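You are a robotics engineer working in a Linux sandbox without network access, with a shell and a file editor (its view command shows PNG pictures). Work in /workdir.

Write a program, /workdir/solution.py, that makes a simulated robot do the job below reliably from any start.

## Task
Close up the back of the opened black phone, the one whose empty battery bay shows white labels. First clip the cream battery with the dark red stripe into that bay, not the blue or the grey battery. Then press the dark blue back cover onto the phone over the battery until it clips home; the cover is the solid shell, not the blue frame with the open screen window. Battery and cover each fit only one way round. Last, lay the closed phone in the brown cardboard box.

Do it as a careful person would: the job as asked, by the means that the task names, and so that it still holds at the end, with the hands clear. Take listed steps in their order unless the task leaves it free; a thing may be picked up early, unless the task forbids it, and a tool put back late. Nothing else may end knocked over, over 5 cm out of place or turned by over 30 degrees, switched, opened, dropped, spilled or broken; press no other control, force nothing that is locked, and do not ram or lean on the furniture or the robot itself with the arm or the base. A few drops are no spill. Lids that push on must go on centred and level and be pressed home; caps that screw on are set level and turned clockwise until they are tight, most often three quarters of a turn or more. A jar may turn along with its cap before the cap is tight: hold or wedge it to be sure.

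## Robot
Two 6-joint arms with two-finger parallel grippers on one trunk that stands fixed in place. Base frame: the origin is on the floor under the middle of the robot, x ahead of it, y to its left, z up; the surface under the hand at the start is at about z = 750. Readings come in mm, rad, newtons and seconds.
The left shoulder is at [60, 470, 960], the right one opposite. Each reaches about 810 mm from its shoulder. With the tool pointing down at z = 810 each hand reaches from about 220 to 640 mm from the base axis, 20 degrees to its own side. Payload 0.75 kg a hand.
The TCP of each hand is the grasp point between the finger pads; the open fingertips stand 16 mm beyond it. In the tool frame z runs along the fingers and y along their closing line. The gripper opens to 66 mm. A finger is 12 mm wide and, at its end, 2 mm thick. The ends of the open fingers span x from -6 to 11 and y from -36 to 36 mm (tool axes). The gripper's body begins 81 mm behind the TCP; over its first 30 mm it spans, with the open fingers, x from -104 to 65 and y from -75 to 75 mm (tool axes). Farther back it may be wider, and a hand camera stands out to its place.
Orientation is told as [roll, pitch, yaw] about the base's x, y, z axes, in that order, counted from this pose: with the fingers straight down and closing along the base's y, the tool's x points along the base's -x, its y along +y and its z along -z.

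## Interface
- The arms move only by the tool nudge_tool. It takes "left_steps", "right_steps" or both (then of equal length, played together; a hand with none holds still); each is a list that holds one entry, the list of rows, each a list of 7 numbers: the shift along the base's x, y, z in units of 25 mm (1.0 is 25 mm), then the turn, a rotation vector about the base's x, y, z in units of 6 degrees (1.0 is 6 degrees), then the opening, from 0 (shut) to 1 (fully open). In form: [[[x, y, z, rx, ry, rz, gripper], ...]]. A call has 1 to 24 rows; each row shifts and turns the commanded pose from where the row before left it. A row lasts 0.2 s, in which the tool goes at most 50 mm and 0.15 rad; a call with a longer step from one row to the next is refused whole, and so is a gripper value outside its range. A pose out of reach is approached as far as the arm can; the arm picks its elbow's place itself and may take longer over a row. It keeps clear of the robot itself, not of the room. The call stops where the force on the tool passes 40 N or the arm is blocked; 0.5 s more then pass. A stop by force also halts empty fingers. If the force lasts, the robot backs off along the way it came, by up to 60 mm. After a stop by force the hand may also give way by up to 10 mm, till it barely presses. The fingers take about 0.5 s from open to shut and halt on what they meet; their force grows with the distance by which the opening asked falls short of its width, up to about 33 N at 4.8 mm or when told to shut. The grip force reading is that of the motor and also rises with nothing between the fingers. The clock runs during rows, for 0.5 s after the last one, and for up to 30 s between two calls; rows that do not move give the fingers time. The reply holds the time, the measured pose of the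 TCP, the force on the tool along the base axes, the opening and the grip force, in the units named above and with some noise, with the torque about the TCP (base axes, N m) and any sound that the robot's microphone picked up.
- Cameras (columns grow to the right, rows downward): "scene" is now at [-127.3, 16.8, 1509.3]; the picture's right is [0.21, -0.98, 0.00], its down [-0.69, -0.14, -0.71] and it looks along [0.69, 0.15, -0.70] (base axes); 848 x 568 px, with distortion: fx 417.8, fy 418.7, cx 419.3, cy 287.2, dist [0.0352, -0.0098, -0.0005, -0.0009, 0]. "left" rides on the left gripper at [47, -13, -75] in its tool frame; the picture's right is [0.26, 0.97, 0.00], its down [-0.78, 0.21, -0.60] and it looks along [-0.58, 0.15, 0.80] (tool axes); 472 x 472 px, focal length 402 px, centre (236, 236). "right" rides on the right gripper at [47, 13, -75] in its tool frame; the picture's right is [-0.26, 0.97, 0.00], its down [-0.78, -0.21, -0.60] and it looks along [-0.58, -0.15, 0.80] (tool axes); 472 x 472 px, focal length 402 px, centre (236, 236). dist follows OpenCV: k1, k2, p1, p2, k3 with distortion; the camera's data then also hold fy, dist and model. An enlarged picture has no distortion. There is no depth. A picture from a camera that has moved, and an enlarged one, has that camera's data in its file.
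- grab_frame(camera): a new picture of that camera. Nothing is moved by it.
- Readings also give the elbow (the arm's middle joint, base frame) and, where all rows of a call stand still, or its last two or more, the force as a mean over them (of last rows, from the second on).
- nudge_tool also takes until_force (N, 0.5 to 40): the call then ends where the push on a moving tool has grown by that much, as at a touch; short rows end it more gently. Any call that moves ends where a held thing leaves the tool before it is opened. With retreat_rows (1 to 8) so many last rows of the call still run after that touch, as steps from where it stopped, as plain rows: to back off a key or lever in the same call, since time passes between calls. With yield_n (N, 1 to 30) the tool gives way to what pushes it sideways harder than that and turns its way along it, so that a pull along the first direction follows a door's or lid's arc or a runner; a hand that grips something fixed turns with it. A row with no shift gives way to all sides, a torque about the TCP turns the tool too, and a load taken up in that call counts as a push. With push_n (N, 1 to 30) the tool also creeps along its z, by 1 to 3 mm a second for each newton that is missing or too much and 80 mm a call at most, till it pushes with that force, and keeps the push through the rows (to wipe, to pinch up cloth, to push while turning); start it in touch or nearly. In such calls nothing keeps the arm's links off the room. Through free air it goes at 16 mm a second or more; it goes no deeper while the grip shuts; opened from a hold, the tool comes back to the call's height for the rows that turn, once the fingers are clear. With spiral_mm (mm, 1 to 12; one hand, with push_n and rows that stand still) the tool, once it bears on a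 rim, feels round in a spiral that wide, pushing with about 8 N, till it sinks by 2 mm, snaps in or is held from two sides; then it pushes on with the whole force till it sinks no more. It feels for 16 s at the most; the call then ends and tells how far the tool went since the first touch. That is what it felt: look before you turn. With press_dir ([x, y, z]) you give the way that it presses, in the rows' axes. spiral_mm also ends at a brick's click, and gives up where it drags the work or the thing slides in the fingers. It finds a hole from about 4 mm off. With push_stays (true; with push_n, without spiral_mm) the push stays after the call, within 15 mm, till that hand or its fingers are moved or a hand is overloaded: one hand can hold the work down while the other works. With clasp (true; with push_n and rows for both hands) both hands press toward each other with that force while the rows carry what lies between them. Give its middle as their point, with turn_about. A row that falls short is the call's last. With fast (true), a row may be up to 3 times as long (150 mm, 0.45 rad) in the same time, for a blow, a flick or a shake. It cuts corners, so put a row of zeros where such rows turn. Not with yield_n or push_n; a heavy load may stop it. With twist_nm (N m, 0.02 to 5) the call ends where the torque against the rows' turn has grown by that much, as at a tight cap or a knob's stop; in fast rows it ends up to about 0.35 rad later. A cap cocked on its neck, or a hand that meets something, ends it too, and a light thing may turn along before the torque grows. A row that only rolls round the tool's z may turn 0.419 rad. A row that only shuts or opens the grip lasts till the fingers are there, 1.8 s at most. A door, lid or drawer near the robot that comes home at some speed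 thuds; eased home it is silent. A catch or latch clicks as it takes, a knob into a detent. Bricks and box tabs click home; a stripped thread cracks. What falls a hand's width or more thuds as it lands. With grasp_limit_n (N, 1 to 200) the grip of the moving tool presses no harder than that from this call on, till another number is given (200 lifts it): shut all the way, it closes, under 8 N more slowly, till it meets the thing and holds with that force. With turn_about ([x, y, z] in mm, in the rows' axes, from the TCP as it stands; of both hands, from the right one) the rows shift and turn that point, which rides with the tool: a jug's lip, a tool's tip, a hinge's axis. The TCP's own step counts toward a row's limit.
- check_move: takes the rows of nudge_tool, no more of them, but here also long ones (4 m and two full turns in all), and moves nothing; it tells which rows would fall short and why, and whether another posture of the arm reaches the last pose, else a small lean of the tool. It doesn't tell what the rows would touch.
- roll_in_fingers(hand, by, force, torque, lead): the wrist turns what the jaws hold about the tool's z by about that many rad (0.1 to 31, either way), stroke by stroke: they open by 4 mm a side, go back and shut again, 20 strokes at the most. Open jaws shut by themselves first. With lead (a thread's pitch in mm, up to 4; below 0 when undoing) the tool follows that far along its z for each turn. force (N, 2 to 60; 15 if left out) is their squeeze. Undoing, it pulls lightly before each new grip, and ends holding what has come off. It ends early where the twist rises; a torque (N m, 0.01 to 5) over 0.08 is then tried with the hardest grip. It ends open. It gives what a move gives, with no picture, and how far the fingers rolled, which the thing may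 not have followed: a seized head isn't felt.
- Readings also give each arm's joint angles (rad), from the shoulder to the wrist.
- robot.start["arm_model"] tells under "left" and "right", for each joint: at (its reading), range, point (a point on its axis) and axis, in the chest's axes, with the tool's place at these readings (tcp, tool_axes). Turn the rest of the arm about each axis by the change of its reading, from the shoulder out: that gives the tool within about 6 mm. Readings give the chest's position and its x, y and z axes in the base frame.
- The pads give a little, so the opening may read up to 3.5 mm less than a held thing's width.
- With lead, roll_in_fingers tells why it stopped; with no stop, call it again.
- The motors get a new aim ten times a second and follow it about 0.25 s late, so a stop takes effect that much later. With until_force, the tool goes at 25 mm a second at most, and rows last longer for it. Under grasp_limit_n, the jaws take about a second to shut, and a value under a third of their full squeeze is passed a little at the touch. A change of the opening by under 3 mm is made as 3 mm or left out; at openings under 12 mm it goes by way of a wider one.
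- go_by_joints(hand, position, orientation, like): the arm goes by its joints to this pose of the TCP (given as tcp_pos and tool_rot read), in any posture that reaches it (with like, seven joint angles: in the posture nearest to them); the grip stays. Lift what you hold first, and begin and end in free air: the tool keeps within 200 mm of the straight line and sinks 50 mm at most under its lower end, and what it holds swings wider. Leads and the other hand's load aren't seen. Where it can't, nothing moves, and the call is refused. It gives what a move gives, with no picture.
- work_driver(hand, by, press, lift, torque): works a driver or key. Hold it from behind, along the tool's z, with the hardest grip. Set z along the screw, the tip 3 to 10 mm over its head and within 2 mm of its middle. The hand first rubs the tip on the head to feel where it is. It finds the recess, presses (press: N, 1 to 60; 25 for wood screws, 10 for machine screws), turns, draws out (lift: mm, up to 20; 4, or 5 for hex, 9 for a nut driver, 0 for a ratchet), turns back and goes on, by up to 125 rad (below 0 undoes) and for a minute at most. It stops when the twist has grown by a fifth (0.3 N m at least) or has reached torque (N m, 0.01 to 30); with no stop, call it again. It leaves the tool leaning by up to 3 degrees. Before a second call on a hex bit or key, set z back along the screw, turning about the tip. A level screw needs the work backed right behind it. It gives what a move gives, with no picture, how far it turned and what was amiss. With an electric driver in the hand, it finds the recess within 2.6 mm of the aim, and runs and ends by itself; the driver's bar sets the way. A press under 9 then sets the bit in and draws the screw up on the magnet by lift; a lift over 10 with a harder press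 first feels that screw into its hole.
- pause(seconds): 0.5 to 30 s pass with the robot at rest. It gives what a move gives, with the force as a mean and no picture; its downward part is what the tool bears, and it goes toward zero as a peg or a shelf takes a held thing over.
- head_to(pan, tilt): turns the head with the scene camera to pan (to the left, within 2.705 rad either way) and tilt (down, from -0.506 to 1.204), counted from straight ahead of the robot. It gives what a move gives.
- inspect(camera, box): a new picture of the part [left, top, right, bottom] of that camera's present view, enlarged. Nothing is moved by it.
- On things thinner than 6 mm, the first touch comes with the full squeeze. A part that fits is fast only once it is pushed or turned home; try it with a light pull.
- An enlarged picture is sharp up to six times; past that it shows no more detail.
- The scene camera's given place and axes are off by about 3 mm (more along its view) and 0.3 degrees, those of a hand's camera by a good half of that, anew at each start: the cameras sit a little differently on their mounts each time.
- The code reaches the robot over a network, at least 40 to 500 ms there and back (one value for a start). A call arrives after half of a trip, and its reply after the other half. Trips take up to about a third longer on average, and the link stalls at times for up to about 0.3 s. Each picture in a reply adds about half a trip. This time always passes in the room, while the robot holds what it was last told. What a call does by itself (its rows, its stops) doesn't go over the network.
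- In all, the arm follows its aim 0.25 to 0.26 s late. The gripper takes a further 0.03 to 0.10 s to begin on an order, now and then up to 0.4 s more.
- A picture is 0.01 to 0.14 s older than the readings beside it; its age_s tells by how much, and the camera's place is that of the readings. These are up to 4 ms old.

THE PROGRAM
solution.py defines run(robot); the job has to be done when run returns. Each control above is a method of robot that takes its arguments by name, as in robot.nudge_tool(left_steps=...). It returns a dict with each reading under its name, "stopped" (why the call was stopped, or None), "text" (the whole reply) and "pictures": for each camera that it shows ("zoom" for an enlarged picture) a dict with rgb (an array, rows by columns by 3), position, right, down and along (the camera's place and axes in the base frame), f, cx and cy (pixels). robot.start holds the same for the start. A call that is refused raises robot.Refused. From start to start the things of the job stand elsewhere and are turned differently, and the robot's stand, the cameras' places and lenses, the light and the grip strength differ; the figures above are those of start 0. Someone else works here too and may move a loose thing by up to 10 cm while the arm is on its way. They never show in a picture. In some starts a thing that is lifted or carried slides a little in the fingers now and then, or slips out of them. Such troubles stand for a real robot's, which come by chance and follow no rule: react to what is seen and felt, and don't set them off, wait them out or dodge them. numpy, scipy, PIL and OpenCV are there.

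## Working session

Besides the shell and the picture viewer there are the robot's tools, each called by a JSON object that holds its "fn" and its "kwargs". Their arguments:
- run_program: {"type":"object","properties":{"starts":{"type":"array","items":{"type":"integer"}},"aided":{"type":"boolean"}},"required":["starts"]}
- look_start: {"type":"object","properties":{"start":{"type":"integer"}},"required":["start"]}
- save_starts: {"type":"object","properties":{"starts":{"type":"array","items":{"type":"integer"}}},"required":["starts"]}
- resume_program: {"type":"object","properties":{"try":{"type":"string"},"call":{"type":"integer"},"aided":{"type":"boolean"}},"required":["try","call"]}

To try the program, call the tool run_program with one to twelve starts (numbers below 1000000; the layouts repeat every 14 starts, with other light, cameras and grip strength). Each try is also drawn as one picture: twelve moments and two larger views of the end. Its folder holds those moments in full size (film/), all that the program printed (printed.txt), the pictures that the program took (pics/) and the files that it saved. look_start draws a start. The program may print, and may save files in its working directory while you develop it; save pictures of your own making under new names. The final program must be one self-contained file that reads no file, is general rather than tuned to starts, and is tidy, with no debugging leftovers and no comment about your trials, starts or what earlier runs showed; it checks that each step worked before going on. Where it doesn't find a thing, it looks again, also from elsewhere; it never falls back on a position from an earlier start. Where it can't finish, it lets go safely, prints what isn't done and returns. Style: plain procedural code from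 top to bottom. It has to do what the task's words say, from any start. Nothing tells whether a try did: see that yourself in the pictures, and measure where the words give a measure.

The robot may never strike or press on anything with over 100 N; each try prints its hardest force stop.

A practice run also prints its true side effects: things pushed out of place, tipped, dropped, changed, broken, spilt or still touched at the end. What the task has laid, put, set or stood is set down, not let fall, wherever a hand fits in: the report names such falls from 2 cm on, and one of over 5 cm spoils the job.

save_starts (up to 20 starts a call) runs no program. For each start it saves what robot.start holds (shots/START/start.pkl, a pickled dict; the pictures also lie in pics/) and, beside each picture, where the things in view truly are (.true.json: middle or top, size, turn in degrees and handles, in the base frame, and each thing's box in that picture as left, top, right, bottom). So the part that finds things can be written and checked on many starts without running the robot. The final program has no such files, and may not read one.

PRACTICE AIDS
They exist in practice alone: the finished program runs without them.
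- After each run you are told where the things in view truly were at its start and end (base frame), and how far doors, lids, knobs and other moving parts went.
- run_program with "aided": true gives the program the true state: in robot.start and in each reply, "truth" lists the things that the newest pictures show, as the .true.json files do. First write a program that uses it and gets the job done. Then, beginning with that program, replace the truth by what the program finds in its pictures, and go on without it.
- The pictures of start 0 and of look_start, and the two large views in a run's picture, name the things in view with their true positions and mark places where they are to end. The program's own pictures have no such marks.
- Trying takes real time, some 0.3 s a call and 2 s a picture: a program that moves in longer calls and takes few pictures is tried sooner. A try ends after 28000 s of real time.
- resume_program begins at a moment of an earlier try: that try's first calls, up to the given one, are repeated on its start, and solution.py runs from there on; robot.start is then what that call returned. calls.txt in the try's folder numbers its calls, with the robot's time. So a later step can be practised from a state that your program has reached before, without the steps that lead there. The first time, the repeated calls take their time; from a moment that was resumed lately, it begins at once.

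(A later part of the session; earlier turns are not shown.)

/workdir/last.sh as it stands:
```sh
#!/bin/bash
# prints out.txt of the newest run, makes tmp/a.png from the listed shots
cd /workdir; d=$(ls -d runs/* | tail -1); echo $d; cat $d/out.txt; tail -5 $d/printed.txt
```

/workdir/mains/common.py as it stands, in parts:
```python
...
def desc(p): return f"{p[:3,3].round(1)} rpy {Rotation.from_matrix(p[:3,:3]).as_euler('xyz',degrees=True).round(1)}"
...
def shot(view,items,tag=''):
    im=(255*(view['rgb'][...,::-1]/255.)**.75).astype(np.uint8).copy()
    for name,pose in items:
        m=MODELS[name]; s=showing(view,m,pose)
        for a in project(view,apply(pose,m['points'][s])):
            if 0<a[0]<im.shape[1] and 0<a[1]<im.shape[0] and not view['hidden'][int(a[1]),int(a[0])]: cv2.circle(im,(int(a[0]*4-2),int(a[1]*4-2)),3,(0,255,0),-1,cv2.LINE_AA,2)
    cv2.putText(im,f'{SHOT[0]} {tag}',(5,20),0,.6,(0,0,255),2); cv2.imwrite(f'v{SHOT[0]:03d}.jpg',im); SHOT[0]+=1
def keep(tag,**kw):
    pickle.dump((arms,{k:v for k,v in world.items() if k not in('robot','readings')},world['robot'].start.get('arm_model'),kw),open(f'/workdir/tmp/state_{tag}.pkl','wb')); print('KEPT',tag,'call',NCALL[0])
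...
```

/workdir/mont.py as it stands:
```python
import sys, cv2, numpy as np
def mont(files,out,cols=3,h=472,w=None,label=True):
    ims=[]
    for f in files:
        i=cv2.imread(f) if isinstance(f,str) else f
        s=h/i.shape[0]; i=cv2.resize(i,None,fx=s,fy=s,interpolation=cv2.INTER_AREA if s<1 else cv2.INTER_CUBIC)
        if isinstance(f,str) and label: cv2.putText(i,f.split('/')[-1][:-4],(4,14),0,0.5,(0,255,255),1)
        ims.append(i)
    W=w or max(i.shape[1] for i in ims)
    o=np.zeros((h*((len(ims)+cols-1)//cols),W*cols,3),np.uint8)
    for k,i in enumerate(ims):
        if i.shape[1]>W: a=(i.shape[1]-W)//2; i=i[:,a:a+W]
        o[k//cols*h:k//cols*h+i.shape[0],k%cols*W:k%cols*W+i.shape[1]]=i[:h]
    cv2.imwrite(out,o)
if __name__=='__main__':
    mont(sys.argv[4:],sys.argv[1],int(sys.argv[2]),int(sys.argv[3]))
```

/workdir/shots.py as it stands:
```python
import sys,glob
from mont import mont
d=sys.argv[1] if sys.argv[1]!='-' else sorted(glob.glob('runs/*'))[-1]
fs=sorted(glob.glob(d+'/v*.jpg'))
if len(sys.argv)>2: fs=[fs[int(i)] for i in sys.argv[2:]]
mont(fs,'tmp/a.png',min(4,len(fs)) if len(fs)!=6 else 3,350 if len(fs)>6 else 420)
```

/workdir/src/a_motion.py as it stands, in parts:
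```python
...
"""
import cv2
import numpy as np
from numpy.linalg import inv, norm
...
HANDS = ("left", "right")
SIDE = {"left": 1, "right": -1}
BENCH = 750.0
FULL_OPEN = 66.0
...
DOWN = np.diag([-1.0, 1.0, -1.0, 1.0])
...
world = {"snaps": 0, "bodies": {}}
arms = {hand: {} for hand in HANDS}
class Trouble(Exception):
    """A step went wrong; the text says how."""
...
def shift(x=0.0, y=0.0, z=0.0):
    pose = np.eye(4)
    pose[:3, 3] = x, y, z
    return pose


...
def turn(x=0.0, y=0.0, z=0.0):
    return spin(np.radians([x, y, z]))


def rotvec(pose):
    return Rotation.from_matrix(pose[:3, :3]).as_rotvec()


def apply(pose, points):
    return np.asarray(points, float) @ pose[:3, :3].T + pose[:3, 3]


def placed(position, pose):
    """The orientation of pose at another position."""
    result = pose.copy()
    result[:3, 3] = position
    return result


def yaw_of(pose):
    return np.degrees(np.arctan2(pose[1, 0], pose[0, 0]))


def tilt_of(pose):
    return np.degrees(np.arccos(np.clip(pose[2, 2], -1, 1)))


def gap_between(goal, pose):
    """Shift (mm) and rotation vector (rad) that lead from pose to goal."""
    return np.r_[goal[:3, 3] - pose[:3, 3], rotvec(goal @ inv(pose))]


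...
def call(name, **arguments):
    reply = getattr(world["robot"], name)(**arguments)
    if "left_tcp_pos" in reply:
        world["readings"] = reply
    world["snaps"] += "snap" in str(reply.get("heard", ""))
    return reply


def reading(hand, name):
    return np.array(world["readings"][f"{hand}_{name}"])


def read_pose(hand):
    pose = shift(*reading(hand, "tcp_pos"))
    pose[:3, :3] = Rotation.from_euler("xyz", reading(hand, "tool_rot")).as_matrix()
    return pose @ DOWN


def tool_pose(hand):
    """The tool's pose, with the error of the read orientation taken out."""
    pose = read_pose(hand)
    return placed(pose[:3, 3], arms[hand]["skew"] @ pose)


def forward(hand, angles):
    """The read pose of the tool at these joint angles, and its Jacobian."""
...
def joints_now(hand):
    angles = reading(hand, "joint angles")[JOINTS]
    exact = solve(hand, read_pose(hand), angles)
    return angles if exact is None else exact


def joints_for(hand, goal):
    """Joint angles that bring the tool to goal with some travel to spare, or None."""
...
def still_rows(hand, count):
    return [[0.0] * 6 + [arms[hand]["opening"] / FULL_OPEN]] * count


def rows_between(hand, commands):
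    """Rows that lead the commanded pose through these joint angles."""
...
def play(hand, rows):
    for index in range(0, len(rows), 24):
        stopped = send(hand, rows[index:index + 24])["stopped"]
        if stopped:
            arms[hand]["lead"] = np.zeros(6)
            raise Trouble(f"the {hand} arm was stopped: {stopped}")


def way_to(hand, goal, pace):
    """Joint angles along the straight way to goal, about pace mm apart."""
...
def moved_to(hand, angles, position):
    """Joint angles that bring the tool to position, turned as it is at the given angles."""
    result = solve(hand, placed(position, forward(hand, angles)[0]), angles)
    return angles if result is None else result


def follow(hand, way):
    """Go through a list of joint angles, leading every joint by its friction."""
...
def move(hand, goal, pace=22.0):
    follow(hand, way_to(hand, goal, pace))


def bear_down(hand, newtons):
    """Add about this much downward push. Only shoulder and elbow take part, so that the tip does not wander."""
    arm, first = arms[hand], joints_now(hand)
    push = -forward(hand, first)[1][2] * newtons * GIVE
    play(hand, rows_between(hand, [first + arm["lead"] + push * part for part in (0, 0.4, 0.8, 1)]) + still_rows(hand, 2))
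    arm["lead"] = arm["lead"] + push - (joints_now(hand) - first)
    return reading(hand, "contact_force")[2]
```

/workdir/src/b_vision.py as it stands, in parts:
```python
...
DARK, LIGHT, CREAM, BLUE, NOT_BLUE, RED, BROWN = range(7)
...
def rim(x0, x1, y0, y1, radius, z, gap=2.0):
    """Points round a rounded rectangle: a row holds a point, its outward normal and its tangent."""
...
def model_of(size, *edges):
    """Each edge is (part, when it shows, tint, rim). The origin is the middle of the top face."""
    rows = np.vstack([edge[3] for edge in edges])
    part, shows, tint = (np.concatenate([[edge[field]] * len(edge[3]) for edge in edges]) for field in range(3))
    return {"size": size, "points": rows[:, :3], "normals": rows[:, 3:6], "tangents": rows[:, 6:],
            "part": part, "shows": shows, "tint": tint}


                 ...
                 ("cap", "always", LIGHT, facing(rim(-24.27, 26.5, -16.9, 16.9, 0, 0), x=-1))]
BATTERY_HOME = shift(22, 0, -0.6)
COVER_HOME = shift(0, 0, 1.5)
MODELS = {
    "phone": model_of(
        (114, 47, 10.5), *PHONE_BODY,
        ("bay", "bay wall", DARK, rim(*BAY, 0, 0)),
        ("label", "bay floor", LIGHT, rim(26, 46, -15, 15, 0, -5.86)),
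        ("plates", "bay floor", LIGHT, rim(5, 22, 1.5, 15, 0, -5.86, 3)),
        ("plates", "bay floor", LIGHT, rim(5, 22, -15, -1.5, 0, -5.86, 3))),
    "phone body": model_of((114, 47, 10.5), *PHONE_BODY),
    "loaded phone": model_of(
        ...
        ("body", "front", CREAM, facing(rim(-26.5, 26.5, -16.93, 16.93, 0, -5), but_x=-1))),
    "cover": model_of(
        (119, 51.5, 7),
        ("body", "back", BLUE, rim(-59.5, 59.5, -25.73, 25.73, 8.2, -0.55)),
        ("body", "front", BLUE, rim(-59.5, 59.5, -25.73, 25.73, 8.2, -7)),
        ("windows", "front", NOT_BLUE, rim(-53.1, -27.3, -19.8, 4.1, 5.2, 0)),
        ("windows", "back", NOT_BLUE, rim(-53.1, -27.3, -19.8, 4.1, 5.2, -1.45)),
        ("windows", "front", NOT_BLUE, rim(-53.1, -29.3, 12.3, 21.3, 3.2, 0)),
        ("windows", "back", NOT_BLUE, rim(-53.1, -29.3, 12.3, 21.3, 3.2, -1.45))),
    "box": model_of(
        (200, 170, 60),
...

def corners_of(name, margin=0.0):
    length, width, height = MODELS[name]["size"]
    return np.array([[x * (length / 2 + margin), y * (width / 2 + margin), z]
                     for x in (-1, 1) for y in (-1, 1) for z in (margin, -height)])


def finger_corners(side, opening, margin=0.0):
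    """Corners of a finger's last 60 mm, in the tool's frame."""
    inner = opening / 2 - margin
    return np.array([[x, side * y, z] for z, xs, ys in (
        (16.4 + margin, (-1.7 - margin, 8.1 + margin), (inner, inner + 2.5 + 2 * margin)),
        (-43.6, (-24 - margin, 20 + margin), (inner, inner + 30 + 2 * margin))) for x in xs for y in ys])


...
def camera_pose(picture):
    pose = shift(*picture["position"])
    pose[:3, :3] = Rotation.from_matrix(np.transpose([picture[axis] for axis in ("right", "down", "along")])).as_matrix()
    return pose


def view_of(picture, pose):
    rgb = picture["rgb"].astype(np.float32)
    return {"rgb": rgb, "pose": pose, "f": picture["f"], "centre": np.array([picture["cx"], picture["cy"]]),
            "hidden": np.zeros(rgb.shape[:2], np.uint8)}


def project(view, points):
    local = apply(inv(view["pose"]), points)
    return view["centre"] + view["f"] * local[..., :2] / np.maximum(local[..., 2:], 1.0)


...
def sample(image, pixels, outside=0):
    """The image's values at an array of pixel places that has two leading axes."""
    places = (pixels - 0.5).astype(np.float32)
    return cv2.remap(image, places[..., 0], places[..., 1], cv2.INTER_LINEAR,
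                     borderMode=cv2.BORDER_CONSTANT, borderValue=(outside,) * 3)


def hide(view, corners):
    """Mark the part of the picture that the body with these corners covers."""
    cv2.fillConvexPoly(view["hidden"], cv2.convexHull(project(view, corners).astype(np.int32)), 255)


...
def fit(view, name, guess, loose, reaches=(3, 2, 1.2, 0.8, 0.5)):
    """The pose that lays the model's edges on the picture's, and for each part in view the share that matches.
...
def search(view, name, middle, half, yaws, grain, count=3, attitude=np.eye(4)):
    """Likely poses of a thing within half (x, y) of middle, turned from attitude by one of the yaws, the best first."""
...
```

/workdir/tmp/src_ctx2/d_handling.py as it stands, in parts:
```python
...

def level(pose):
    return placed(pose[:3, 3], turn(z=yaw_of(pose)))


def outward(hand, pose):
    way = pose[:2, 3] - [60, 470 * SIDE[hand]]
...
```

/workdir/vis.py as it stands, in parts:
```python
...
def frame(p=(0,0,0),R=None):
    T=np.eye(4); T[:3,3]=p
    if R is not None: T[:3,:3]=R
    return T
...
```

View /workdir/tmp/a.png

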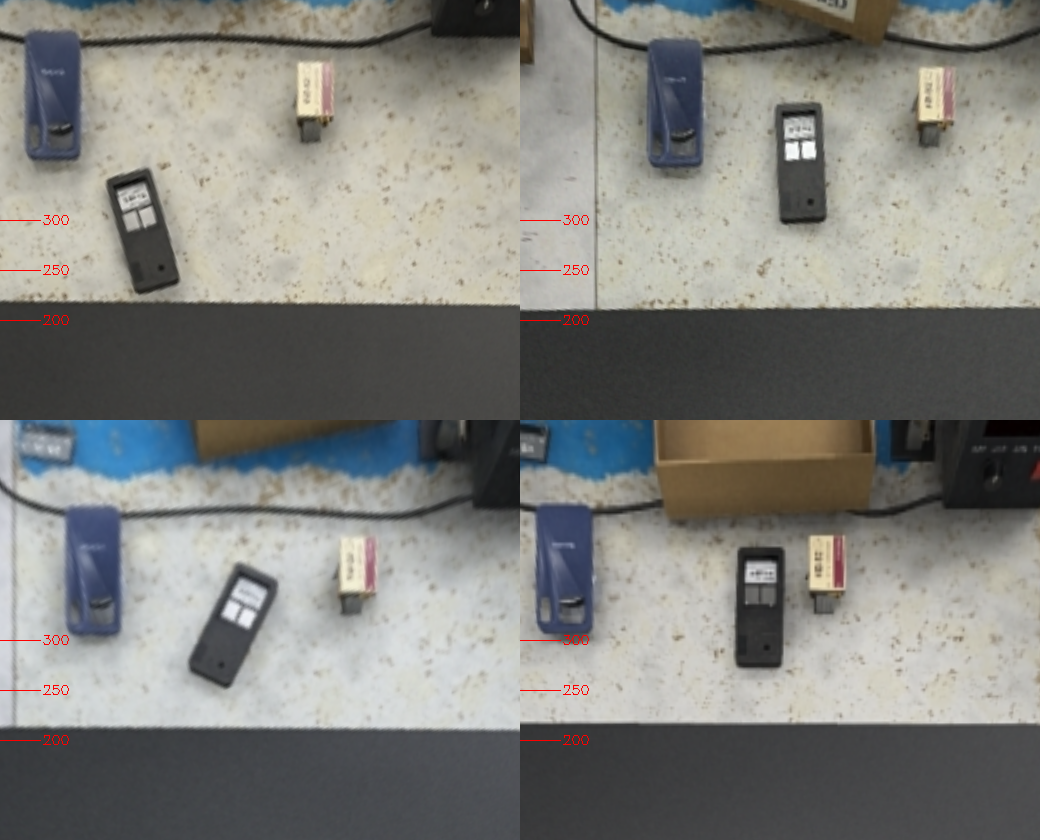

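```bash
cd /workdir && sed -i 's/"phone body"/"plain phone"/' src/b_vision.py && python3 - <<'E'
p='src/b_vision.py'; s=open(p).read()
old=s[s.index('    "cover": model_of('):s.index('    "box": model_of(')]
new='''    "cover": model_of(
        (119, 51.5, 7), *COVER_BODY,
        *[("windows", shows, NOT_BLUE, rim(*window, z)) for window in WINDOWS for shows, z in (("front", 0), ("back", -1.45))]),
    "closed phone": model_of(
        (119, 51.5, 12), *COVER_BODY,
        *[("windows", shows, NOT_BLUE, rim(*window, z)) for window in WINDOWS for shows, z in (("front", 0), ("back", -1.45))]),
'''
s=s.replace(old,new)
s=s.replace('''BATTERY_HOME = shift''','''COVER_BODY = [("body", "back", BLUE, rim(-59.5, 59.5, -25.73, 25.73, 8.2, -0.55)),
              ("body", "front", BLUE, rim(-59.5, 59.5, -25.73, 25.73, 8.2, -7))]
WINDOWS = [(-53.1, -27.3, -19.8, 4.1, 5.2), (-53.1, -29.3, 12.3, 21.3, 3.2)]
BATTERY_HOME = shift''')
old=s[s.index('def corners_of'):s.index('def finger_corners')]
new='''def corners_of(size, margin=0.0):
    length, width, height = size
    return np.array([[x * (length / 2 + margin), y * (width / 2 + margin), z]
                     for x in (-1, 1) for y in (-1, 1) for z in (margin, -height)])


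def size_of(name):
    return np.array(MODELS[name]["size"], float)


'''
s=s.replace(old,new)
open(p,'w').write(s)
E
git -C /workdir status >/dev/null 2>&1; rm src/c_seeing.py src/d_handling.py
cat > src/c_room.py <<'E'


# ---------------------------------------------------------------- what stands where

def remember(name, pose):
    """Keep a thing's place as a block (pose of its top, size); the box is kept as its four walls."""
    if name == "box":
        for side in (-1, 1):
            world["bodies"][f"box end {side}"] = (pose @ shift(x=97.5 * side), np.array([5.0, 170, 60]))
            world["bodies"][f"box side {side}"] = (pose @ shift(y=82.5 * side), np.array([200.0, 5, 60]))
    else:
        world["bodies"][name.split()[-1]] = (pose, size_of(name))


def remember_stand(name, pose):
    """A part that lies level well above the bench has something under it."""
    length, width, height = size_of(name)
    if pose[2, 3] - height > BENCH + 20 and tilt_of(pose) < 4:
        world["bodies"][f"{name} stand"] = (level(pose) @ shift(z=-height), np.array([60, width + 4, 45]))


def forget(name):
    world["bodies"].pop(name.split()[-1], None)


def bodies_but(*names):
    return [body for name, body in world["bodies"].items() if name not in names]


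def clearance(points, bodies):
    """The least distance of the points (the last but one axis) from these blocks."""
    least = np.full(np.shape(points)[:-2], 1000.0)
    for pose, size in bodies:
        local = apply(inv(pose), points) + [0, 0, size[2] / 2]
        least = np.minimum(least, norm(np.maximum(abs(local) - size / 2, 0), axis=-1).min(axis=-1))
    return least


def outline(name):
    """Points round the lower edge of a thing."""
    length, width, height = size_of(name)
    return rim(-length / 2, length / 2, -width / 2, width / 2, 3, -height, 9)[:, :3]


def gripper_points(opening):
    """Points on the fingers and on the underside of the gripper's body, in the tool's frame."""
    fingers = [[x, side * (opening / 2 + thickness), 16.4 - up] for up in range(0, 90, 10) for side in (-1, 1)
               for x in (-1.7 - 0.37 * up, 3.2, 8.1 + 0.2 * up) for thickness in (0, 2.5 + 0.455 * up)]
    return np.array(fingers + [[x, y, -81] for x in np.linspace(-104, 65, 15) for y in np.linspace(-75, 75, 13)])
E
cat > src/d_seeing.py <<'E'


# ---------------------------------------------------------------- finding things

FAR_OFF = [30, 30, 30, 6, 6, 10]
NEAR_BY = [10, 10, 8, 4, 4, 8]
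KNOWN = [1.5, 1.5, 1.5, 0.5, 0.5, 0.7]
IN_FINGERS = [6, 0.4, 4, 0.8, 8, 0.5]
NEAR_AREA = (np.array([350.0, 20.0]), np.array([140.0, 250.0]))
FAR_AREA = (np.array([580.0, 0.0]), np.array([170.0, 250.0]))
SIDE_AREAS = [(np.array([400.0, 380.0 * side]), np.array([200.0, 150.0])) for side in (1, -1)]
TIPPED = [turn(x=angle) for angle in (15, -15, 30, -30)] + [turn(y=angle) for angle in (12, -12, 25, -25)]


def merit_of(shares):
    return np.mean(list(shares.values()))


def area_view(area):
    """An enlarged picture from the head camera that takes in an area (middle, half size) of the bench."""
    middle, half = area
    corners = [[*(middle + (half + 30) * [x, y]), z] for x in (-1, 1) for y in (-1, 1) for z in (BENCH, BENCH + 50)]
    pixels = project(world["head"], corners)
    limit = np.array(world["head"]["rgb"].shape[1::-1])
    box = np.r_[np.clip(pixels.min(axis=0), 0, limit - 20), np.clip(pixels.max(axis=0), 20, limit)]
    picture = call("inspect", camera="scene", box=[int(edge) for edge in box])["pictures"]["zoom"]
    return view_of(picture, camera_pose(picture))


def hand_view(hand):
    """A picture from the hand's camera, placed by the corrected pose of the tool, with the fingers masked."""
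    arm = arms[hand]
    picture = call("grab_frame", camera=hand)["pictures"][hand]
    tool = camera_pose(picture) @ inv(arm["given mount"])
    tool = placed(tool[:3, 3], arm["skew"] @ tool)
    view = view_of(picture, tool @ arm["mount"])
    view["tool"] = tool
    for side in (-1, 1):
        hide(view, apply(tool, finger_corners(side, reading(hand, "opening"), 0.8)))
    return view


def calibrate(hand):
    """Find where the camera really sits on the hand from how it sees the open fingers."""
    arm = arms[hand]
    view = view_of(call("grab_frame", camera=hand)["pictures"][hand], arm["given mount"])
    fits = [fit(view, "open fingers", shift(z=depth), [3, 3, 3, 0.05, 0.05, 0.05], (5, 4, 3, 2, 1.2, 0.8, 0.5))
            for depth in (0, -3, 3)]
    fingers, shares = max(fits, key=lambda entry: merit_of(entry[1]))
    arm["mount"] = inv(fingers) @ arm["given mount"]
    log("calibrated", hand, merit_of(shares))
    return merit_of(shares) > 0.85


def colour_at(view, pose, xs, ys):
    spots = apply(pose, [[[x, y, 0] for x in np.linspace(*xs, 9)] for y in np.linspace(*ys, 9)])
    return np.median(sample(view["rgb"], project(view, spots)).reshape(-1, 3), axis=0) + 1


def has_colours(view, name, pose):
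    """Tell the cream battery with its red stripe, the blue cover and the black phone from things of like shape."""
    if name == "battery":
        cream, stripe = colour_at(view, pose, (-18, 24), (-4, 15)), colour_at(view, pose, (-20, 24), (-14, -8))
        return stripe[0] / stripe[1] > 1.12 * cream[0] / cream[1] and cream[1] > 1.15 * stripe[1]
    if name in ("cover", "closed phone"):
        shell = colour_at(view, pose, (-20, 50), (-20, 20))
        return shell[2] > 1.25 * shell[0]
    return True


def spot(view, name, area):
    """The pose of a thing that lies in the area, level or tipped, or None."""
    big = name == "box"
    middle = np.array([*area[0], BENCH + (60 if big else 22)])
    best, best_merit = None, 0.68
    for attitude in [np.eye(4)] + ([] if big else TIPPED):
        for guess in search(view, name, middle, area[1], np.arange(0, 360, 4), 4 if big else 2, 4, attitude):
            pose, shares = fit(view, name, guess, [10, 10, 4, 3, 3, 10] if big else FAR_OFF,
                               (10, 6, 4, 3, 2) if big else (4, 3, 2, 1.2, 0.8, 0.8))
            if merit_of(shares) > best_merit and BENCH - 15 < pose[2, 3] < BENCH + 80 and has_colours(view, name, pose):
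                best, best_merit = pose, merit_of(shares)
                note(view, name, pose, shares)
        if best_merit > 0.8:
            break
    return best


def look(hand, name, guess, loose=NEAR_BY, span=0, held=None, least=0.6):
    """Where the hand's camera sees a thing, and the view.

    span is how far from the guess to search; held is the name and grip of what blocks the view.
    """
    view = hand_view(hand)
    if held:
        hide(view, apply(view["tool"] @ held[1], corners_of(size_of(held[0]), 1.0)))
    guesses = [guess]
    for rise in (0, -9, 9) if span else ():
        guesses += search(view, name, guess[:3, 3] + [0, 0, rise], (span, span), np.arange(-15, 16, 3), 1.5, 2,
                          placed([0, 0, 0], guess))
    reaches = (2, 1.2, 0.8, 0.5) if loose is KNOWN else (5, 4, 3, 2, 1.2, 0.8, 0.5)
    pose, shares = max((fit(view, name, start, loose, reaches) for start in guesses), key=lambda entry: merit_of(entry[1]))
    note(view, name, pose, shares)
    if merit_of(shares) < least:
        raise Trouble(f"the {name} is not where the {hand} hand expects it")
    return pose, view


def learn_skew(hand, view, seen, lying):
    """Correct the tool's orientation so that a thing seen in the view lies as it is known to; gives its new pose."""
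    change = shift(*view["tool"][:3, 3]) @ placed([0, 0, 0], lying @ inv(seen)) @ shift(*-view["tool"][:3, 3])
    arms[hand]["skew"] = placed([0, 0, 0], change) @ arms[hand]["skew"]
    return change @ seen
E
cat > src/e_handling.py <<'E'


# ---------------------------------------------------------------- handling

def grip_at(x, depth, turned=False, lean=0.0):
    """The tool's pose in a thing's frame, with the fingertips astride it at x and depth mm under its top."""
    return shift(x, 0, -depth) @ turn(z=180 * turned) @ turn(y=lean) @ shift(3.2, 0, 16.4) @ DOWN


def outward(hand, pose):
    way = pose[:2, 3] - [60, 470 * SIDE[hand]]
    return way / norm(way)


def before(hand, goal, height):
    """A pose on the slanting way down to goal, along which no joint has to turn back."""
    x, y = outward(hand, goal)
    return shift(*height * np.array([-0.35 * x - 0.2 * y * SIDE[hand], -0.35 * y + 0.2 * x * SIDE[hand]])) @ goal @ shift(z=-height)


def set_opening(hand, opening):
    arms[hand]["opening"] = min(opening, FULL_OPEN)
    play(hand, still_rows(hand, 2))


def rise(hand, height, pace=10.0):
    move(hand, shift(z=height) @ tool_pose(hand), pace)


def park(hand):
    """Take the empty hand up and out of the head camera's view."""
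    rest = shift(250, SIDE[hand] * 330, 960) @ DOWN
    if norm(tool_pose(hand)[:3, 3] - rest[:3, 3]) > 40:
        if tool_pose(hand)[2, 3] < BENCH + 90:
            rise(hand, BENCH + 110 - tool_pose(hand)[2, 3], 20)
        move(hand, rest, 35)


def lookouts(name):
    """Views in which to seek a thing, each with its area: with the head first, then with each hand from above."""
    for area in [FAR_AREA, NEAR_AREA] if name == "box" else [NEAR_AREA, FAR_AREA]:
        yield area_view(area), area
    for area in SIDE_AREAS:
        yield area_view(area), area
    for hand in HANDS:
        set_opening(hand, FULL_OPEN)
        for x in (180, 320):
            move(hand, shift(x, SIDE[hand] * 90, 960) @ DOWN, 35)
            yield hand_view(hand), (np.array([x + 80.0, SIDE[hand] * 90]), np.array([130.0, 130.0]))
        park(hand)


def find(name):
    """Seek a thing with both hands out of the way."""
    for hand in HANDS:
        park(hand)
    for view, area in lookouts(name):
        pose = spot(view, name, area)
        if pose is not None:
            remember(name, pose)
            return pose
    raise Trouble(f"the {name} is nowhere to be seen")


def choose_grip(name, pose, goal, depth, hands, turns):
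    """The hand and grip that bring a thing from pose to goal with the fingers clear; the first listed are preferred."""
    length, width, _ = size_of(name)
    others = bodies_but(name.split()[-1], f"{name} stand")
    options = []
    for hand, turned, x in itertools.product(hands, turns, length * np.array([0, -0.12, 0.12, -0.25, 0.25])):
        grip = grip_at(x, depth, turned)
        stops = [joints_for(hand, stop) for stop in (pose @ grip, before(hand, pose @ grip, 45), shift(z=5) @ goal @ grip)]
        if all(stop is not None for stop in stops):
            room = clearance(apply(pose @ grip, gripper_points(min(width + 15, FULL_OPEN))), others)
            cost = 4 * hands.index(hand) + 2 * abs(stops[2][5] - stops[0][5]) + 0.15 * abs(x) + 2 * max(0, 10 - room)
            options.append((cost, hand, grip))
    if not options:
        raise Trouble(f"no hand reaches the {name}")
    return min(options, key=lambda option: option[0])[1:]


def pick_up(hand, name, pose, grip, tolerance):
    """Take a thing that lies about at pose; tolerance is how far (x, y, z) the fingers may be off the grip."""
    set_opening(hand, size_of(name)[1] + 15)
    move(hand, before(hand, pose @ grip, 45), 30)
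    seen, view = look(hand, name, pose, span=25)
    pose = learn_skew(hand, view, seen, level(pose)) if tilt_of(pose) < 3 and tilt_of(seen) < 8 else seen
    for _ in range(6):
        for height in (22, 9, 0):
            move(hand, before(hand, pose @ grip, height), 5)
            pose, view = look(hand, name, pose)
        miss = (inv(pose) @ view["tool"] @ inv(grip))[:3, 3]
        log("miss", miss)
        if np.all(abs(miss) < tolerance):
            break
        move(hand, before(hand, pose @ grip, 35), 10)
    else:
        raise Trouble(f"the fingers do not come to the right place at the {name}")
    arms[hand].update(load=name, held=inv(shift(miss[0], 0, miss[2]) @ grip), source=pose)
    forget(name)
    set_opening(hand, 0)
    if abs(reading(hand, "opening") + 1 - size_of(name)[1]) > 3.5:
        raise Trouble(f"the fingers missed the {name}")
    rise(hand, 16, 6)
    return in_hand(hand)


def in_hand(hand):
    """Measure anew how the load sits in the fingers: its pose in the tool's frame."""
    arm = arms[hand]
    if reading(hand, "opening") < size_of(arm["load"])[1] - 5:
        raise Trouble(f"the {arm['load']} has slipped out of the fingers")
    pose, view = look(hand, arm["load"], tool_pose(hand) @ arm["held"], IN_FINGERS)
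    arm["held"] = inv(view["tool"]) @ pose
    return arm["held"]


def carry(hand, goal):
    """Bring the tool with its load to goal, no higher than it takes to clear what stands in the way."""
    arm = arms[hand]
    way = [joints_now(hand)] + way_to(hand, goal, 16)
    points = np.vstack([apply(arm["held"], outline(arm["load"])), gripper_points(reading(hand, "opening"))])
    heights = np.arange(0, 130, 4)
    needs = []
    for angles in way:
        pose = forward(hand, angles)[0]
        lifted = apply(placed(pose[:3, 3], arm["skew"] @ pose), points) + heights[:, None, None] * [0, 0, 1]
        blocked = (clearance(lifted, bodies_but()) < 11) | (lifted[..., 2].min(axis=1) < BENCH + 11)
        needs.append(heights[blocked].max(initial=-4) + 4)
    steps = np.arange(len(way))
    lifts = (needs - 12 * np.maximum(abs(steps[:, None] - steps) - 1, 0)).max(axis=1)
    log("lifts", lifts)
    stops = [(way[0], lift) for lift in range(12, lifts[0], 12)] + list(zip(way, lifts))
    stops += [(way[-1], lift) for lift in range(0, lifts[-1], 12)[::-1]]
    follow(hand, [moved_to(hand, angles, forward(hand, angles)[0][:3, 3] + [0, 0, lift]) for angles, lift in stops])
    return in_hand(hand)


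def press(hand, most):
    """Bear down until something snaps or the hand stands with a push of most newtons, then ease off."""
    snaps = world["snaps"]
    for _ in range(25):
        height = tool_pose(hand)[2, 3]
        push = bear_down(hand, 3.0)
        log("press", reading(hand, "contact_force"), tool_pose(hand)[:3, 3])
        standing = height - tool_pose(hand)[2, 3] < 1.0
        if (push >= most and standing) or norm(reading(hand, "contact_force")) > 33 or world["snaps"] > snaps:
            break
    ease_off(hand)


def let_go(hand):
    set_opening(hand, reading(hand, "opening") + 12)
    arms[hand]["load"] = None
    rise(hand, 24, 8)


def set_down(hand, place):
    """Lay the load down at place."""
    held = carry(hand, before(hand, place @ inv(arms[hand]["held"]), 18))
    move(hand, before(hand, place @ inv(held), 3), 5)
    press(hand, 8)
    let_go(hand)
E
cat > src/f_job.py <<'E'


# ---------------------------------------------------------------- the job

WORK_PLACE = shift(285, 0, BENCH + 10.5) @ turn(z=-90)
# fits: 1 goes into the phone, -1 goes over it. tilt: roll and pitch while a corner is tucked in, with dip to go.
PARTS = {
    "battery": {"phone": "phone", "home": BATTERY_HOME, "fits": 1, "hands": ("right", "left"), "turned": True,
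                "depth": 2.8, "tolerance": (3, 2.5, 0.9), "tilt": (4, 8), "dip": 2.4},
    "cover": {"phone": "loaded phone", "home": COVER_HOME, "fits": -1, "hands": ("left", "right"), "turned": False,
              "depth": 5.0, "tolerance": (4, 3, 1.3), "tilt": (7, 3), "dip": 1.2},
}


def room_at(name, place):
    """How much room the phone and the open fingers round it would have at place."""
    points = np.vstack([outline(name), apply(grip_at(10, 6), gripper_points(FULL_OPEN))])
    return clearance(apply(place, points), bodies_but("phone"))


def lay_out_phone(name, phone):
    """Put the phone crosswise on a free spot that both hands reach well; gives its pose."""
    places = [shift(x, y) @ WORK_PLACE for x in range(-20, 41, 10) for y in range(-50, 51, 10)]
    place = max(places, key=lambda entry: min(room_at(name, entry), 35) - 0.3 * norm(entry[:3, 3] - WORK_PLACE[:3, 3]))
    hand, grip = choose_grip(name, phone, place, 6, ("right", "left"), (False, True))
    log("lay out", hand, place[:3, 3], grip[:3, 3])
    pick_up(hand, name, phone, grip, (5, 3, 2))
    place[2, 3] = arms[hand]["source"][2, 3]
    set_down(hand, place)
    phone, _ = look(hand, name, place, span=15)
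    remember(name, phone)
    return phone


def tuck_in(hand, name, phone):
    """Dip one corner of the held part in its place on the phone, draw it against both walls there, and let go."""
    part, arm = PARTS[name], arms[hand]
    ways = np.where(outward(hand, phone) @ phone[:2, :2] < 0, -1, 1)
    sides = ways * part["fits"]
    corner = size_of(name) * [*sides / 2, -1]
    tilt = turn(-sides[1] * part["tilt"][0], sides[0] * part["tilt"][1])

    def tool_at(x, y, z):
        offset = [x * ways[0], y * ways[1], z + part["dip"]]
        return phone @ part["home"] @ shift(*corner + offset) @ tilt @ shift(*-corner) @ inv(arm["held"])

    def rel(tag):
        p, v = look(hand, "plain phone", phone, NEAR_BY, 0, (name, arm["held"]), 0)
        h0 = arm["held"]; h = in_hand(hand); arm["held"] = h0
        log(tag, "corner", apply(inv(phone @ part["home"]) @ v["tool"] @ h, corner) - corner, "held moved", desc(inv(h0) @ h), reading(hand, "contact_force"))

    carry(hand, tool_at(-20, -36, 26))
    phone, _ = look(hand, part["phone"], phone, span=25, held=(name, arm["held"]))
    remember("phone", phone)
    for stop in ((-12, -20, 18), (-6, -8, 10)):
        move(hand, tool_at(*stop), 5)
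        in_hand(hand)
        phone, _ = look(hand, "plain phone", phone, KNOWN, held=(name, arm["held"]), least=0)
    for stop in ((-3.5, -3.5, 0), (-3.5, 2, 0), (2, 2, 0)):
        move(hand, tool_at(*stop), 3)
        rel(stop)
    let_go(hand)
    return phone @ shift(*1.5 * ways)


def press_home(hand, name, pose):
    """Press on a part that lies in its place on the phone until it is heard to clip in."""
    snaps = world["snaps"]
    set_opening(hand, 14)
    for x in size_of(name)[0] * np.array([0, 0.28, -0.2]):
        grip = grip_at(x, 0, PARTS[name]["turned"])
        move(hand, before(hand, pose @ grip, 18), 10)
        move(hand, before(hand, pose @ grip, 2), 5)
        press(hand, 28)
        rise(hand, 20, 8)
        if world["snaps"] > snaps:
            return
    raise Trouble(f"the {name} does not clip in")


def fit_part(name):
    part = PARTS[name]
    pose = find(name)
    phone = find(part["phone"])
    if norm(phone[:2, 3] - WORK_PLACE[:2, 3]) > 60 or norm(rotvec(phone @ inv(WORK_PLACE))) > 0.2 or room_at("phone", phone) < 15:
        phone = lay_out_phone(part["phone"], phone)
    hand, grip = choose_grip(name, pose, phone @ part["home"], part["depth"], part["hands"], (part["turned"],))
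    park(HANDS[1 - HANDS.index(hand)])
    if tool_pose(hand)[2, 3] < BENCH + 70:
        rise(hand, 35)
    pick_up(hand, name, pose, grip, part["tolerance"])
    phone = tuck_in(hand, name, phone)
    pose, _ = look(hand, name, phone @ part["home"], span=8)
    log("lies", desc(inv(phone @ part["home"]) @ pose))
    press_home(hand, name, level(pose))
    set_opening(hand, FULL_OPEN)
    pose, _ = look(hand, name, pose, span=8)
    log("lies", desc(inv(phone @ part["home"]) @ pose))
    forget(name)


def begin(robot):
    world.update(robot=robot, readings=robot.start)
    for hand in HANDS:
        mount = inv(read_pose(hand)) @ camera_pose(robot.start["pictures"][hand])
        arms[hand].update({"skew": np.eye(4), "lead": np.zeros(6), "opening": FULL_OPEN, "load": None,
                           "given mount": mount, "mount": mount})
    for hand in HANDS:
        park(hand)
    call("head_to", pan=0.0, tilt=1.0)
    picture = call("grab_frame", camera="scene")["pictures"]["scene"]
    world["head"] = view_of(picture, camera_pose(picture))
    for hand in HANDS:
        calibrate(hand)
    for name in PARTS:
        remember_stand(name, find(name))
    find("box")


def note(*arguments):
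    pass


def log(*arguments):
    pass
E
python3 - <<'E'
p='src/a_motion.py'; s=open(p).read()
s=s.replace("import cv2\n","import itertools\n\nimport cv2\n")
s=s.replace('''def gap_between''','''def level(pose):
    return placed(pose[:3, 3], turn(z=yaw_of(pose)))


def gap_between''')
s+='''

def ease_off(hand):
    """Take the push off, so that the hand stays where it is when the fingers open."""
    first = joints_now(hand)
    play(hand, rows_between(hand, [first + arms[hand]["lead"] * part for part in (1, 0.5, 0)]) + still_rows(hand, 1))
    arms[hand]["lead"] = first - joints_now(hand)
'''
open(p,'w').write(s)
E
cat > mains/flow2.py <<'E'
def test(robot):
    begin(robot)
    fit_part('battery'); keep('bat')
    fit_part('cover'); keep('cov')
    for h in HANDS: park(h)
    v=area_view((np.array([285.,0]),np.array([30.,50]))); shot(v,[])
E
./build.sh mains/flow2.py
```

```text
(no output)
```

{"fn": "run_program", "kwargs": {"starts": [14], "aided": true}}

```text
start 14: the program crashed; ended at 151 s after 108 calls; force stops 0; side effects: none; picture: runs/023_start14/film.png
truly, at the start (base frame, mm): opened keypad phone middle [353.0, 26.0, 756.0], turned 151.0 degrees; box for repaired phones top [549.0, 42.0, 752.0], turned -176.0 degrees; cream phone battery middle [350.0, -100.0, 788.0], turned 90.0 degrees; phone back cover middle [350.0, 150.0, 781.0], turned 90.0 degrees; small transformer middle [355.0, -100.0, 767.0], turned 90.0 degrees; solder wire spool middle [365.0, 150.0, 763.0], turned 90.0 degrees; hot air heat knob middle [419.0, -252.0, 808.0], turned to -0.0 degrees (shut -120.0, open 120.0); hot air station flex middle [463.0, 118.0, 757.0]; hot air switch middle [424.0, -295.0, 807.0], turned to 12.0 degrees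 (shut 12.0, open -12.0); hot air station plug middle [460.0, 350.0, 783.0], turned 90.0 degrees; grey phone battery middle [495.0, 200.0, 753.0], turned 172.0 degrees; hot air station middle [495.0, -266.0, 817.0], turned -90.0 degrees; hot air handpiece middle [534.0, -188.0, 795.0], turned -180.0 degrees; blue phone battery middle [555.0, 175.0, 753.0], turned -160.0 degrees; box for repaired phones middle [549.0, 42.0, 780.0], turned -176.0 degrees; hot air cradle middle [543.0, -188.0, 780.0], turned 90.0 degrees
truly, at the end (base frame, mm): opened keypad phone middle [290.0, 6.0, 756.0], turned 12.0 degrees; box for repaired phones top [549.0, 42.0, 752.0], turned -176.0 degrees; cream phone battery middle [291.0, -19.0, 763.0], turned -1.0 degrees; small transformer middle [355.0, -100.0, 767.0], turned 90.0 degrees; phone back cover middle [350.0, 150.0, 781.0], turned 90.0 degrees; solder wire spool middle [365.0, 150.0, 763.0], turned 90.0 degrees; hot air station flex middle [463.0, 118.0, 757.0]; green flux lid middle [280.0, 480.0, 771.0], turned 90.0 degrees; flux jar middle [280.0, 480.0, 762.0], turned 90.0 degrees; box for repaired phones middle [549.0, 42.0, 780.0], turned -176.0 degrees; hot air heat knob middle [419.0, -252.0, 808.0], turned to -0.0 degrees (shut -120.0, open 120.0); hot air station plug middle [460.0, 350.0, 783.0], turned 90.0 degrees; grey phone battery middle [495.0, 200.0, 753.0], turned 172.0 degrees; charging hub plug middle [460.0, 447.0, 783.0], turned 90.0 degrees; hot air cradle middle [543.0, -188.0, 780.0], turned 90.0 degrees; hot air handpiece middle [534.0, -188.0, 795.0], turned -180.0 degrees
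truly, parts that move: hot air heat knob turns from -120 (shut) to 120 (open) degrees: -0 at the start, -0 to -0 on the way, -0 at the end; hot air switch turns from 12 (shut) to -12 (open) degrees: 12 at the start, 12 to 12 on the way, 12 at the end
Traceback (most recent call last):
  File "solution.py", line 968, in run
    test(robot)
    ~~~~^^^^^^^
  File "solution.py", line 971, in test
    fit_part('battery'); keep('bat')
    ~~~~~~~~^^^^^^^^^^^
  File "solution.py", line 904, in fit_part
    press_home(hand, name, level(pose))
    ~~~~~~~~~~^^^^^^^^^^^^^^^^^^^^^^^^^
  File "solution.py", line 887, in press_home
    raise Trouble(f"the {name} does not clip in")
<run_path>.Trouble: the battery does not clip in
```

```bash
cd /workdir && ./last.sh | cut -c1-200
```

```text
runs/023_start14
   calibrated left 1.0
   calibrated right 1.0
  [0] #7 battery [ 346.4 -103.1  794.4] rpy [-0.7  0.6 -0.6] body:0.90 cap:1.00 stripe:1.00
  [1] #8 cover [341.6 144.9 794.7] rpy [0.6 0.8 0.1] body:0.97 windows:0.65
  [2] #9 box [547.1  38.9 811.1] rpy [-0.1  0.6  4.3] body:0.97
  [3] #10 battery [ 345.3 -102.8  795.9] rpy [-0.9  0.7 -0.7] body:0.91 cap:1.00 stripe:1.00
  [4] #11 phone [348.8  22.7 764.3] rpy [-1.7  0.3 60.6] bay:1.00 body:1.00 label:1.00 plates:1.00
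   lay out right [285.   10.  760.5] [ 3.2  0.  10.4]
  [5] #14 phone [354.6  31.1 755.6] rpy [-5.8  0.2 66.1] bay:1.00 body:0.99 label:0.68 plates:0.78
  [6] #16 phone [351.9  32.8 757.4] rpy [-0.1 -0.4 60.6] bay:1.00 body:0.98 label:0.78 plates:1.00
  [7] #18 phone [352.1  32.6 757.3] rpy [-0.  -0.4 60.7] bay:1.00 body:0.98 label:0.86 plates:1.00
  [8] #20 phone [351.9  32.7 757.3] rpy [-0.1 -0.4 60.7] bay:1.00 body:0.98 label:1.00 plates:1.00
   miss [ 0.7  1.2 -0.7]
  [9] #23 phone [350.6  33.1 772.6] rpy [ 0.1  0.  60.8] bay:1.00 body:0.97 label:1.00 plates:1.00
   lifts [0 0 0 0 0 0 0 0 0 0 0 0 0 0 0 0 0 0 0 0 0 0 0 0 0]
  [10] #26 phone [286.8   1.6 778.9] rpy [ -0.9  -3.9 -89.5] bay:0.93 body:1.00 label:1.00 plates:1.00
   press [ 4.3 11.7 -5.2] [282.8   4.2 770. ]
   press [-2.  -5.8 -2.6] [282.    2.  768.7]
   press [ 4.2  9.9 -1. ] [281.8   1.9 768.7]
   press [ 5.3 12.6  1.7] [281.5   1.6 767.7]
   press [-0.3  0.2  3.3] [281.3   1.4 767.6]
   press [-1.5 -2.2  7.3] [281.2   1.2 767.5]
   press [0.7 2.  9.1] [281.1   1.1 767.4]
  [11] #38 phone [281.2   5.4 757.5] rpy [ -1.9   1.  -90.9] bay:1.00 body:1.00 label:0.70 plates:1.00
  [12] #43 battery [350.2 -94.3 787.5] rpy [0.3 1.4 0.8] body:0.82 cap:1.00 stripe:0.91
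  [13] #45 battery [351.4 -94.8 787.3] rpy [-0.1 -0.1 -0.4] body:1.00 cap:1.00 stripe:1.00
  [14] #47 battery [351.  -94.5 787.3] rpy [ 0.1  0.1 -0.3] body:1.00 cap:1.00 stripe:1.00
  [15] #49 battery [350.8 -94.9 787.2] rpy [ 0.   0.  -0.2] body:1.00 cap:1.00 stripe:1.00
   miss [-0.5 -0.7 -0.5]
  [16] #52 battery [351.9 -94.4 804. ] rpy [-0.5  0.2  0.3] body:1.00 cap:1.00 stripe:1.00
   lifts [ 4  8  8  8  8  8  8 12 12 12 12 12  4  0  0  0  0  0  0]
  [17] #54 battery [248.2 -37.3 790.3] rpy [ -5.5 -10.2 -90.1] body:1.00 cap:1.00 stripe:1.00
  [18] #55 phone [284.8   5.3 754.1] rpy [  0.7   3.  -92.1] bay:0.75 body:0.64 label:1.00
  [19] #57 battery [261.9 -30.8 775.2] rpy [ -3.3  -5.3 -91.9] body:1.00 cap:1.00 stripe:1.00
  [20] #58 plain phone [284.    6.2 754.6] rpy [  0.4   3.1 -92.7] body:0.52
  [21] #60 battery [274.1 -20.1 771.4] rpy [ -3.5  -5.1 -92.6] body:1.00 cap:1.00 stripe:1.00
  [22] #61 plain phone [282.8   5.9 754.6] rpy [ -0.    2.8 -91.7] body:0.84
  [23] #63 plain phone [280.2   6.1 756.2] rpy [  2.    3.4 -85.4] body:0.54
  [24] #64 battery [277.6 -19.9 764. ] rpy [ -4.1  -4.8 -91.4] body:1.00 cap:1.00 stripe:1.00
   (-3.5, -3.5, 0) corner [ 4.5 -4.9  6.6] held moved [-0.1  0.  -0.2] rpy [-0.1  0.4 -0. ] [ -8.4 -16.7   6. ]
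  [25] #66 plain phone [279.7   7.  757.2] rpy [  2.6   2.3 -85.9] body:0.45
  [26] #67 battery [283.1 -16.3 762. ] rpy [ -4.1  -2.3 -91.5] body:1.00 cap:1.00 stripe:1.00
   (-3.5, 2, 0) corner [0.5 0.5 5.5] held moved [ 0.   0.  -0.1] rpy [-0.1  2.4  0. ] [-10.5 -20.    8.7]
  [27] #69 plain phone [281.8   8.7 757.1] rpy [  2.2   2.4 -85.8] body:0.47
  [28] #70 battery [285.3 -13.6 762.1] rpy [ -4.3  -2.9 -91.4] body:1.00 cap:1.00 stripe:1.00
   (2, 2, 0) corner [-2.2  2.5  5.2] held moved [ 0.  0. -0.] rpy [-0.1  2.4  0. ] [ -9.5 -21.5  10.9]
  [29] #73 battery [291.2 -13.7 761.5] rpy [ -8.1  -5.7 -91.3] body:0.95 cap:1.00 stripe:1.00
   lies [-1.5  7.6  8.5] rpy [-8.1 -8.6  0.4]
   press [ -5.3 -12.3   7.4] [291.6 -10.7 779.4]
   press [ 0.1 -1.8 11.8] [291.6 -10.5 779.1]
   press [ 0.7  1.9 15.7] [291.6 -10.5 779. ]
   press [ 0.  -1.2 18.4] [291.6 -10.5 778.9]
   press [-1.9 -4.  21.4] [291.6 -10.5 778.9]
   press [ 6.7 11.6 26.2] [291.6 -10.4 778.9]
   # 83 111.3 None ['heard: click']
   press [ 7.  13.  31.1] [291.3 -10.4 778.9]
   press [-3.5 -9.3  5.1] [290.3 -26.8 779.4]
   press [-3.3 -8.   7.1] [290.3 -26.7 779.3]
   press [ 1.2  2.1 11.6] [290.3 -26.7 779.2]
   press [ 0.8 -0.2 16.8] [290.3 -26.7 779.1]
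   press [ 1.1  2.2 19.4] [290.3 -26.6 779.1]
   press [ 2.9  4.9 24.8] [290.3 -26.6 779.1]
   press [ 1.9  2.1 27. ] [290.3 -26.6 779.1]
   press [-1.7 -4.6 28.4] [290.3 -26.6 779.1]
   press [ -5.4 -12.5   5. ] [291.3  -0.2 779.9]
   press [ 1.5  2.9 11.5] [291.2  -0.3 779.6]
   press [ -5.1 -15.   14.4] [291.2  -0.2 779.5]
   press [-2.1 -7.  17.7] [291.2  -0.1 779.4]
   press [-3.5 -9.9 19.8] [290.7  -0.5 779. ]
   # 105 146.4 None ['heard: click']
   press [ 4.2  7.3 25.3] [290.6  -0.5 778.7]
   press [ 5.5 12.4 30.2] [290.6  -0.5 778.7]
    press_home(hand, name, level(pose))
    ~~~~~~~~~~^^^^^^^^^^^^^^^^^^^^^^^^^
  File "solution.py", line 887, in press_home
    raise Trouble(f"the {name} does not clip in")
<run_path>.Trouble: the battery does not clip in
```

```bash
cd /workdir && python3 shots.py - 11 17 18 20 22 23 27 29
```

```text
(no output)
```

View /workdir/tmp/a.png

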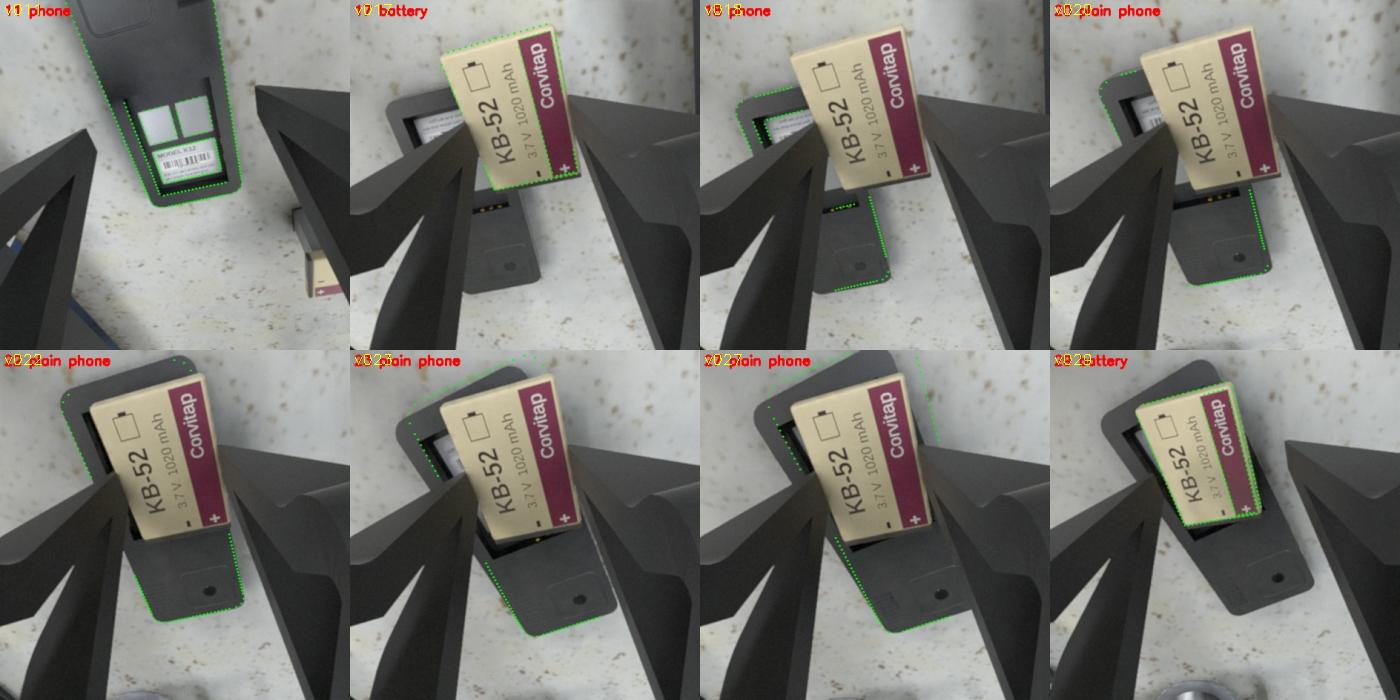

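```bash
cd /workdir && python3 -c "
import cv2,numpy as np
ims=[cv2.resize(cv2.imread(f'runs/023_start14/v0{i}.jpg')[60:420,20:320],None,fx=2,fy=2,interpolation=cv2.INTER_CUBIC) for i in (18,20)]
cv2.imwrite('tmp/a.png',np.hstack(ims))"
```

```text
(no output)
```

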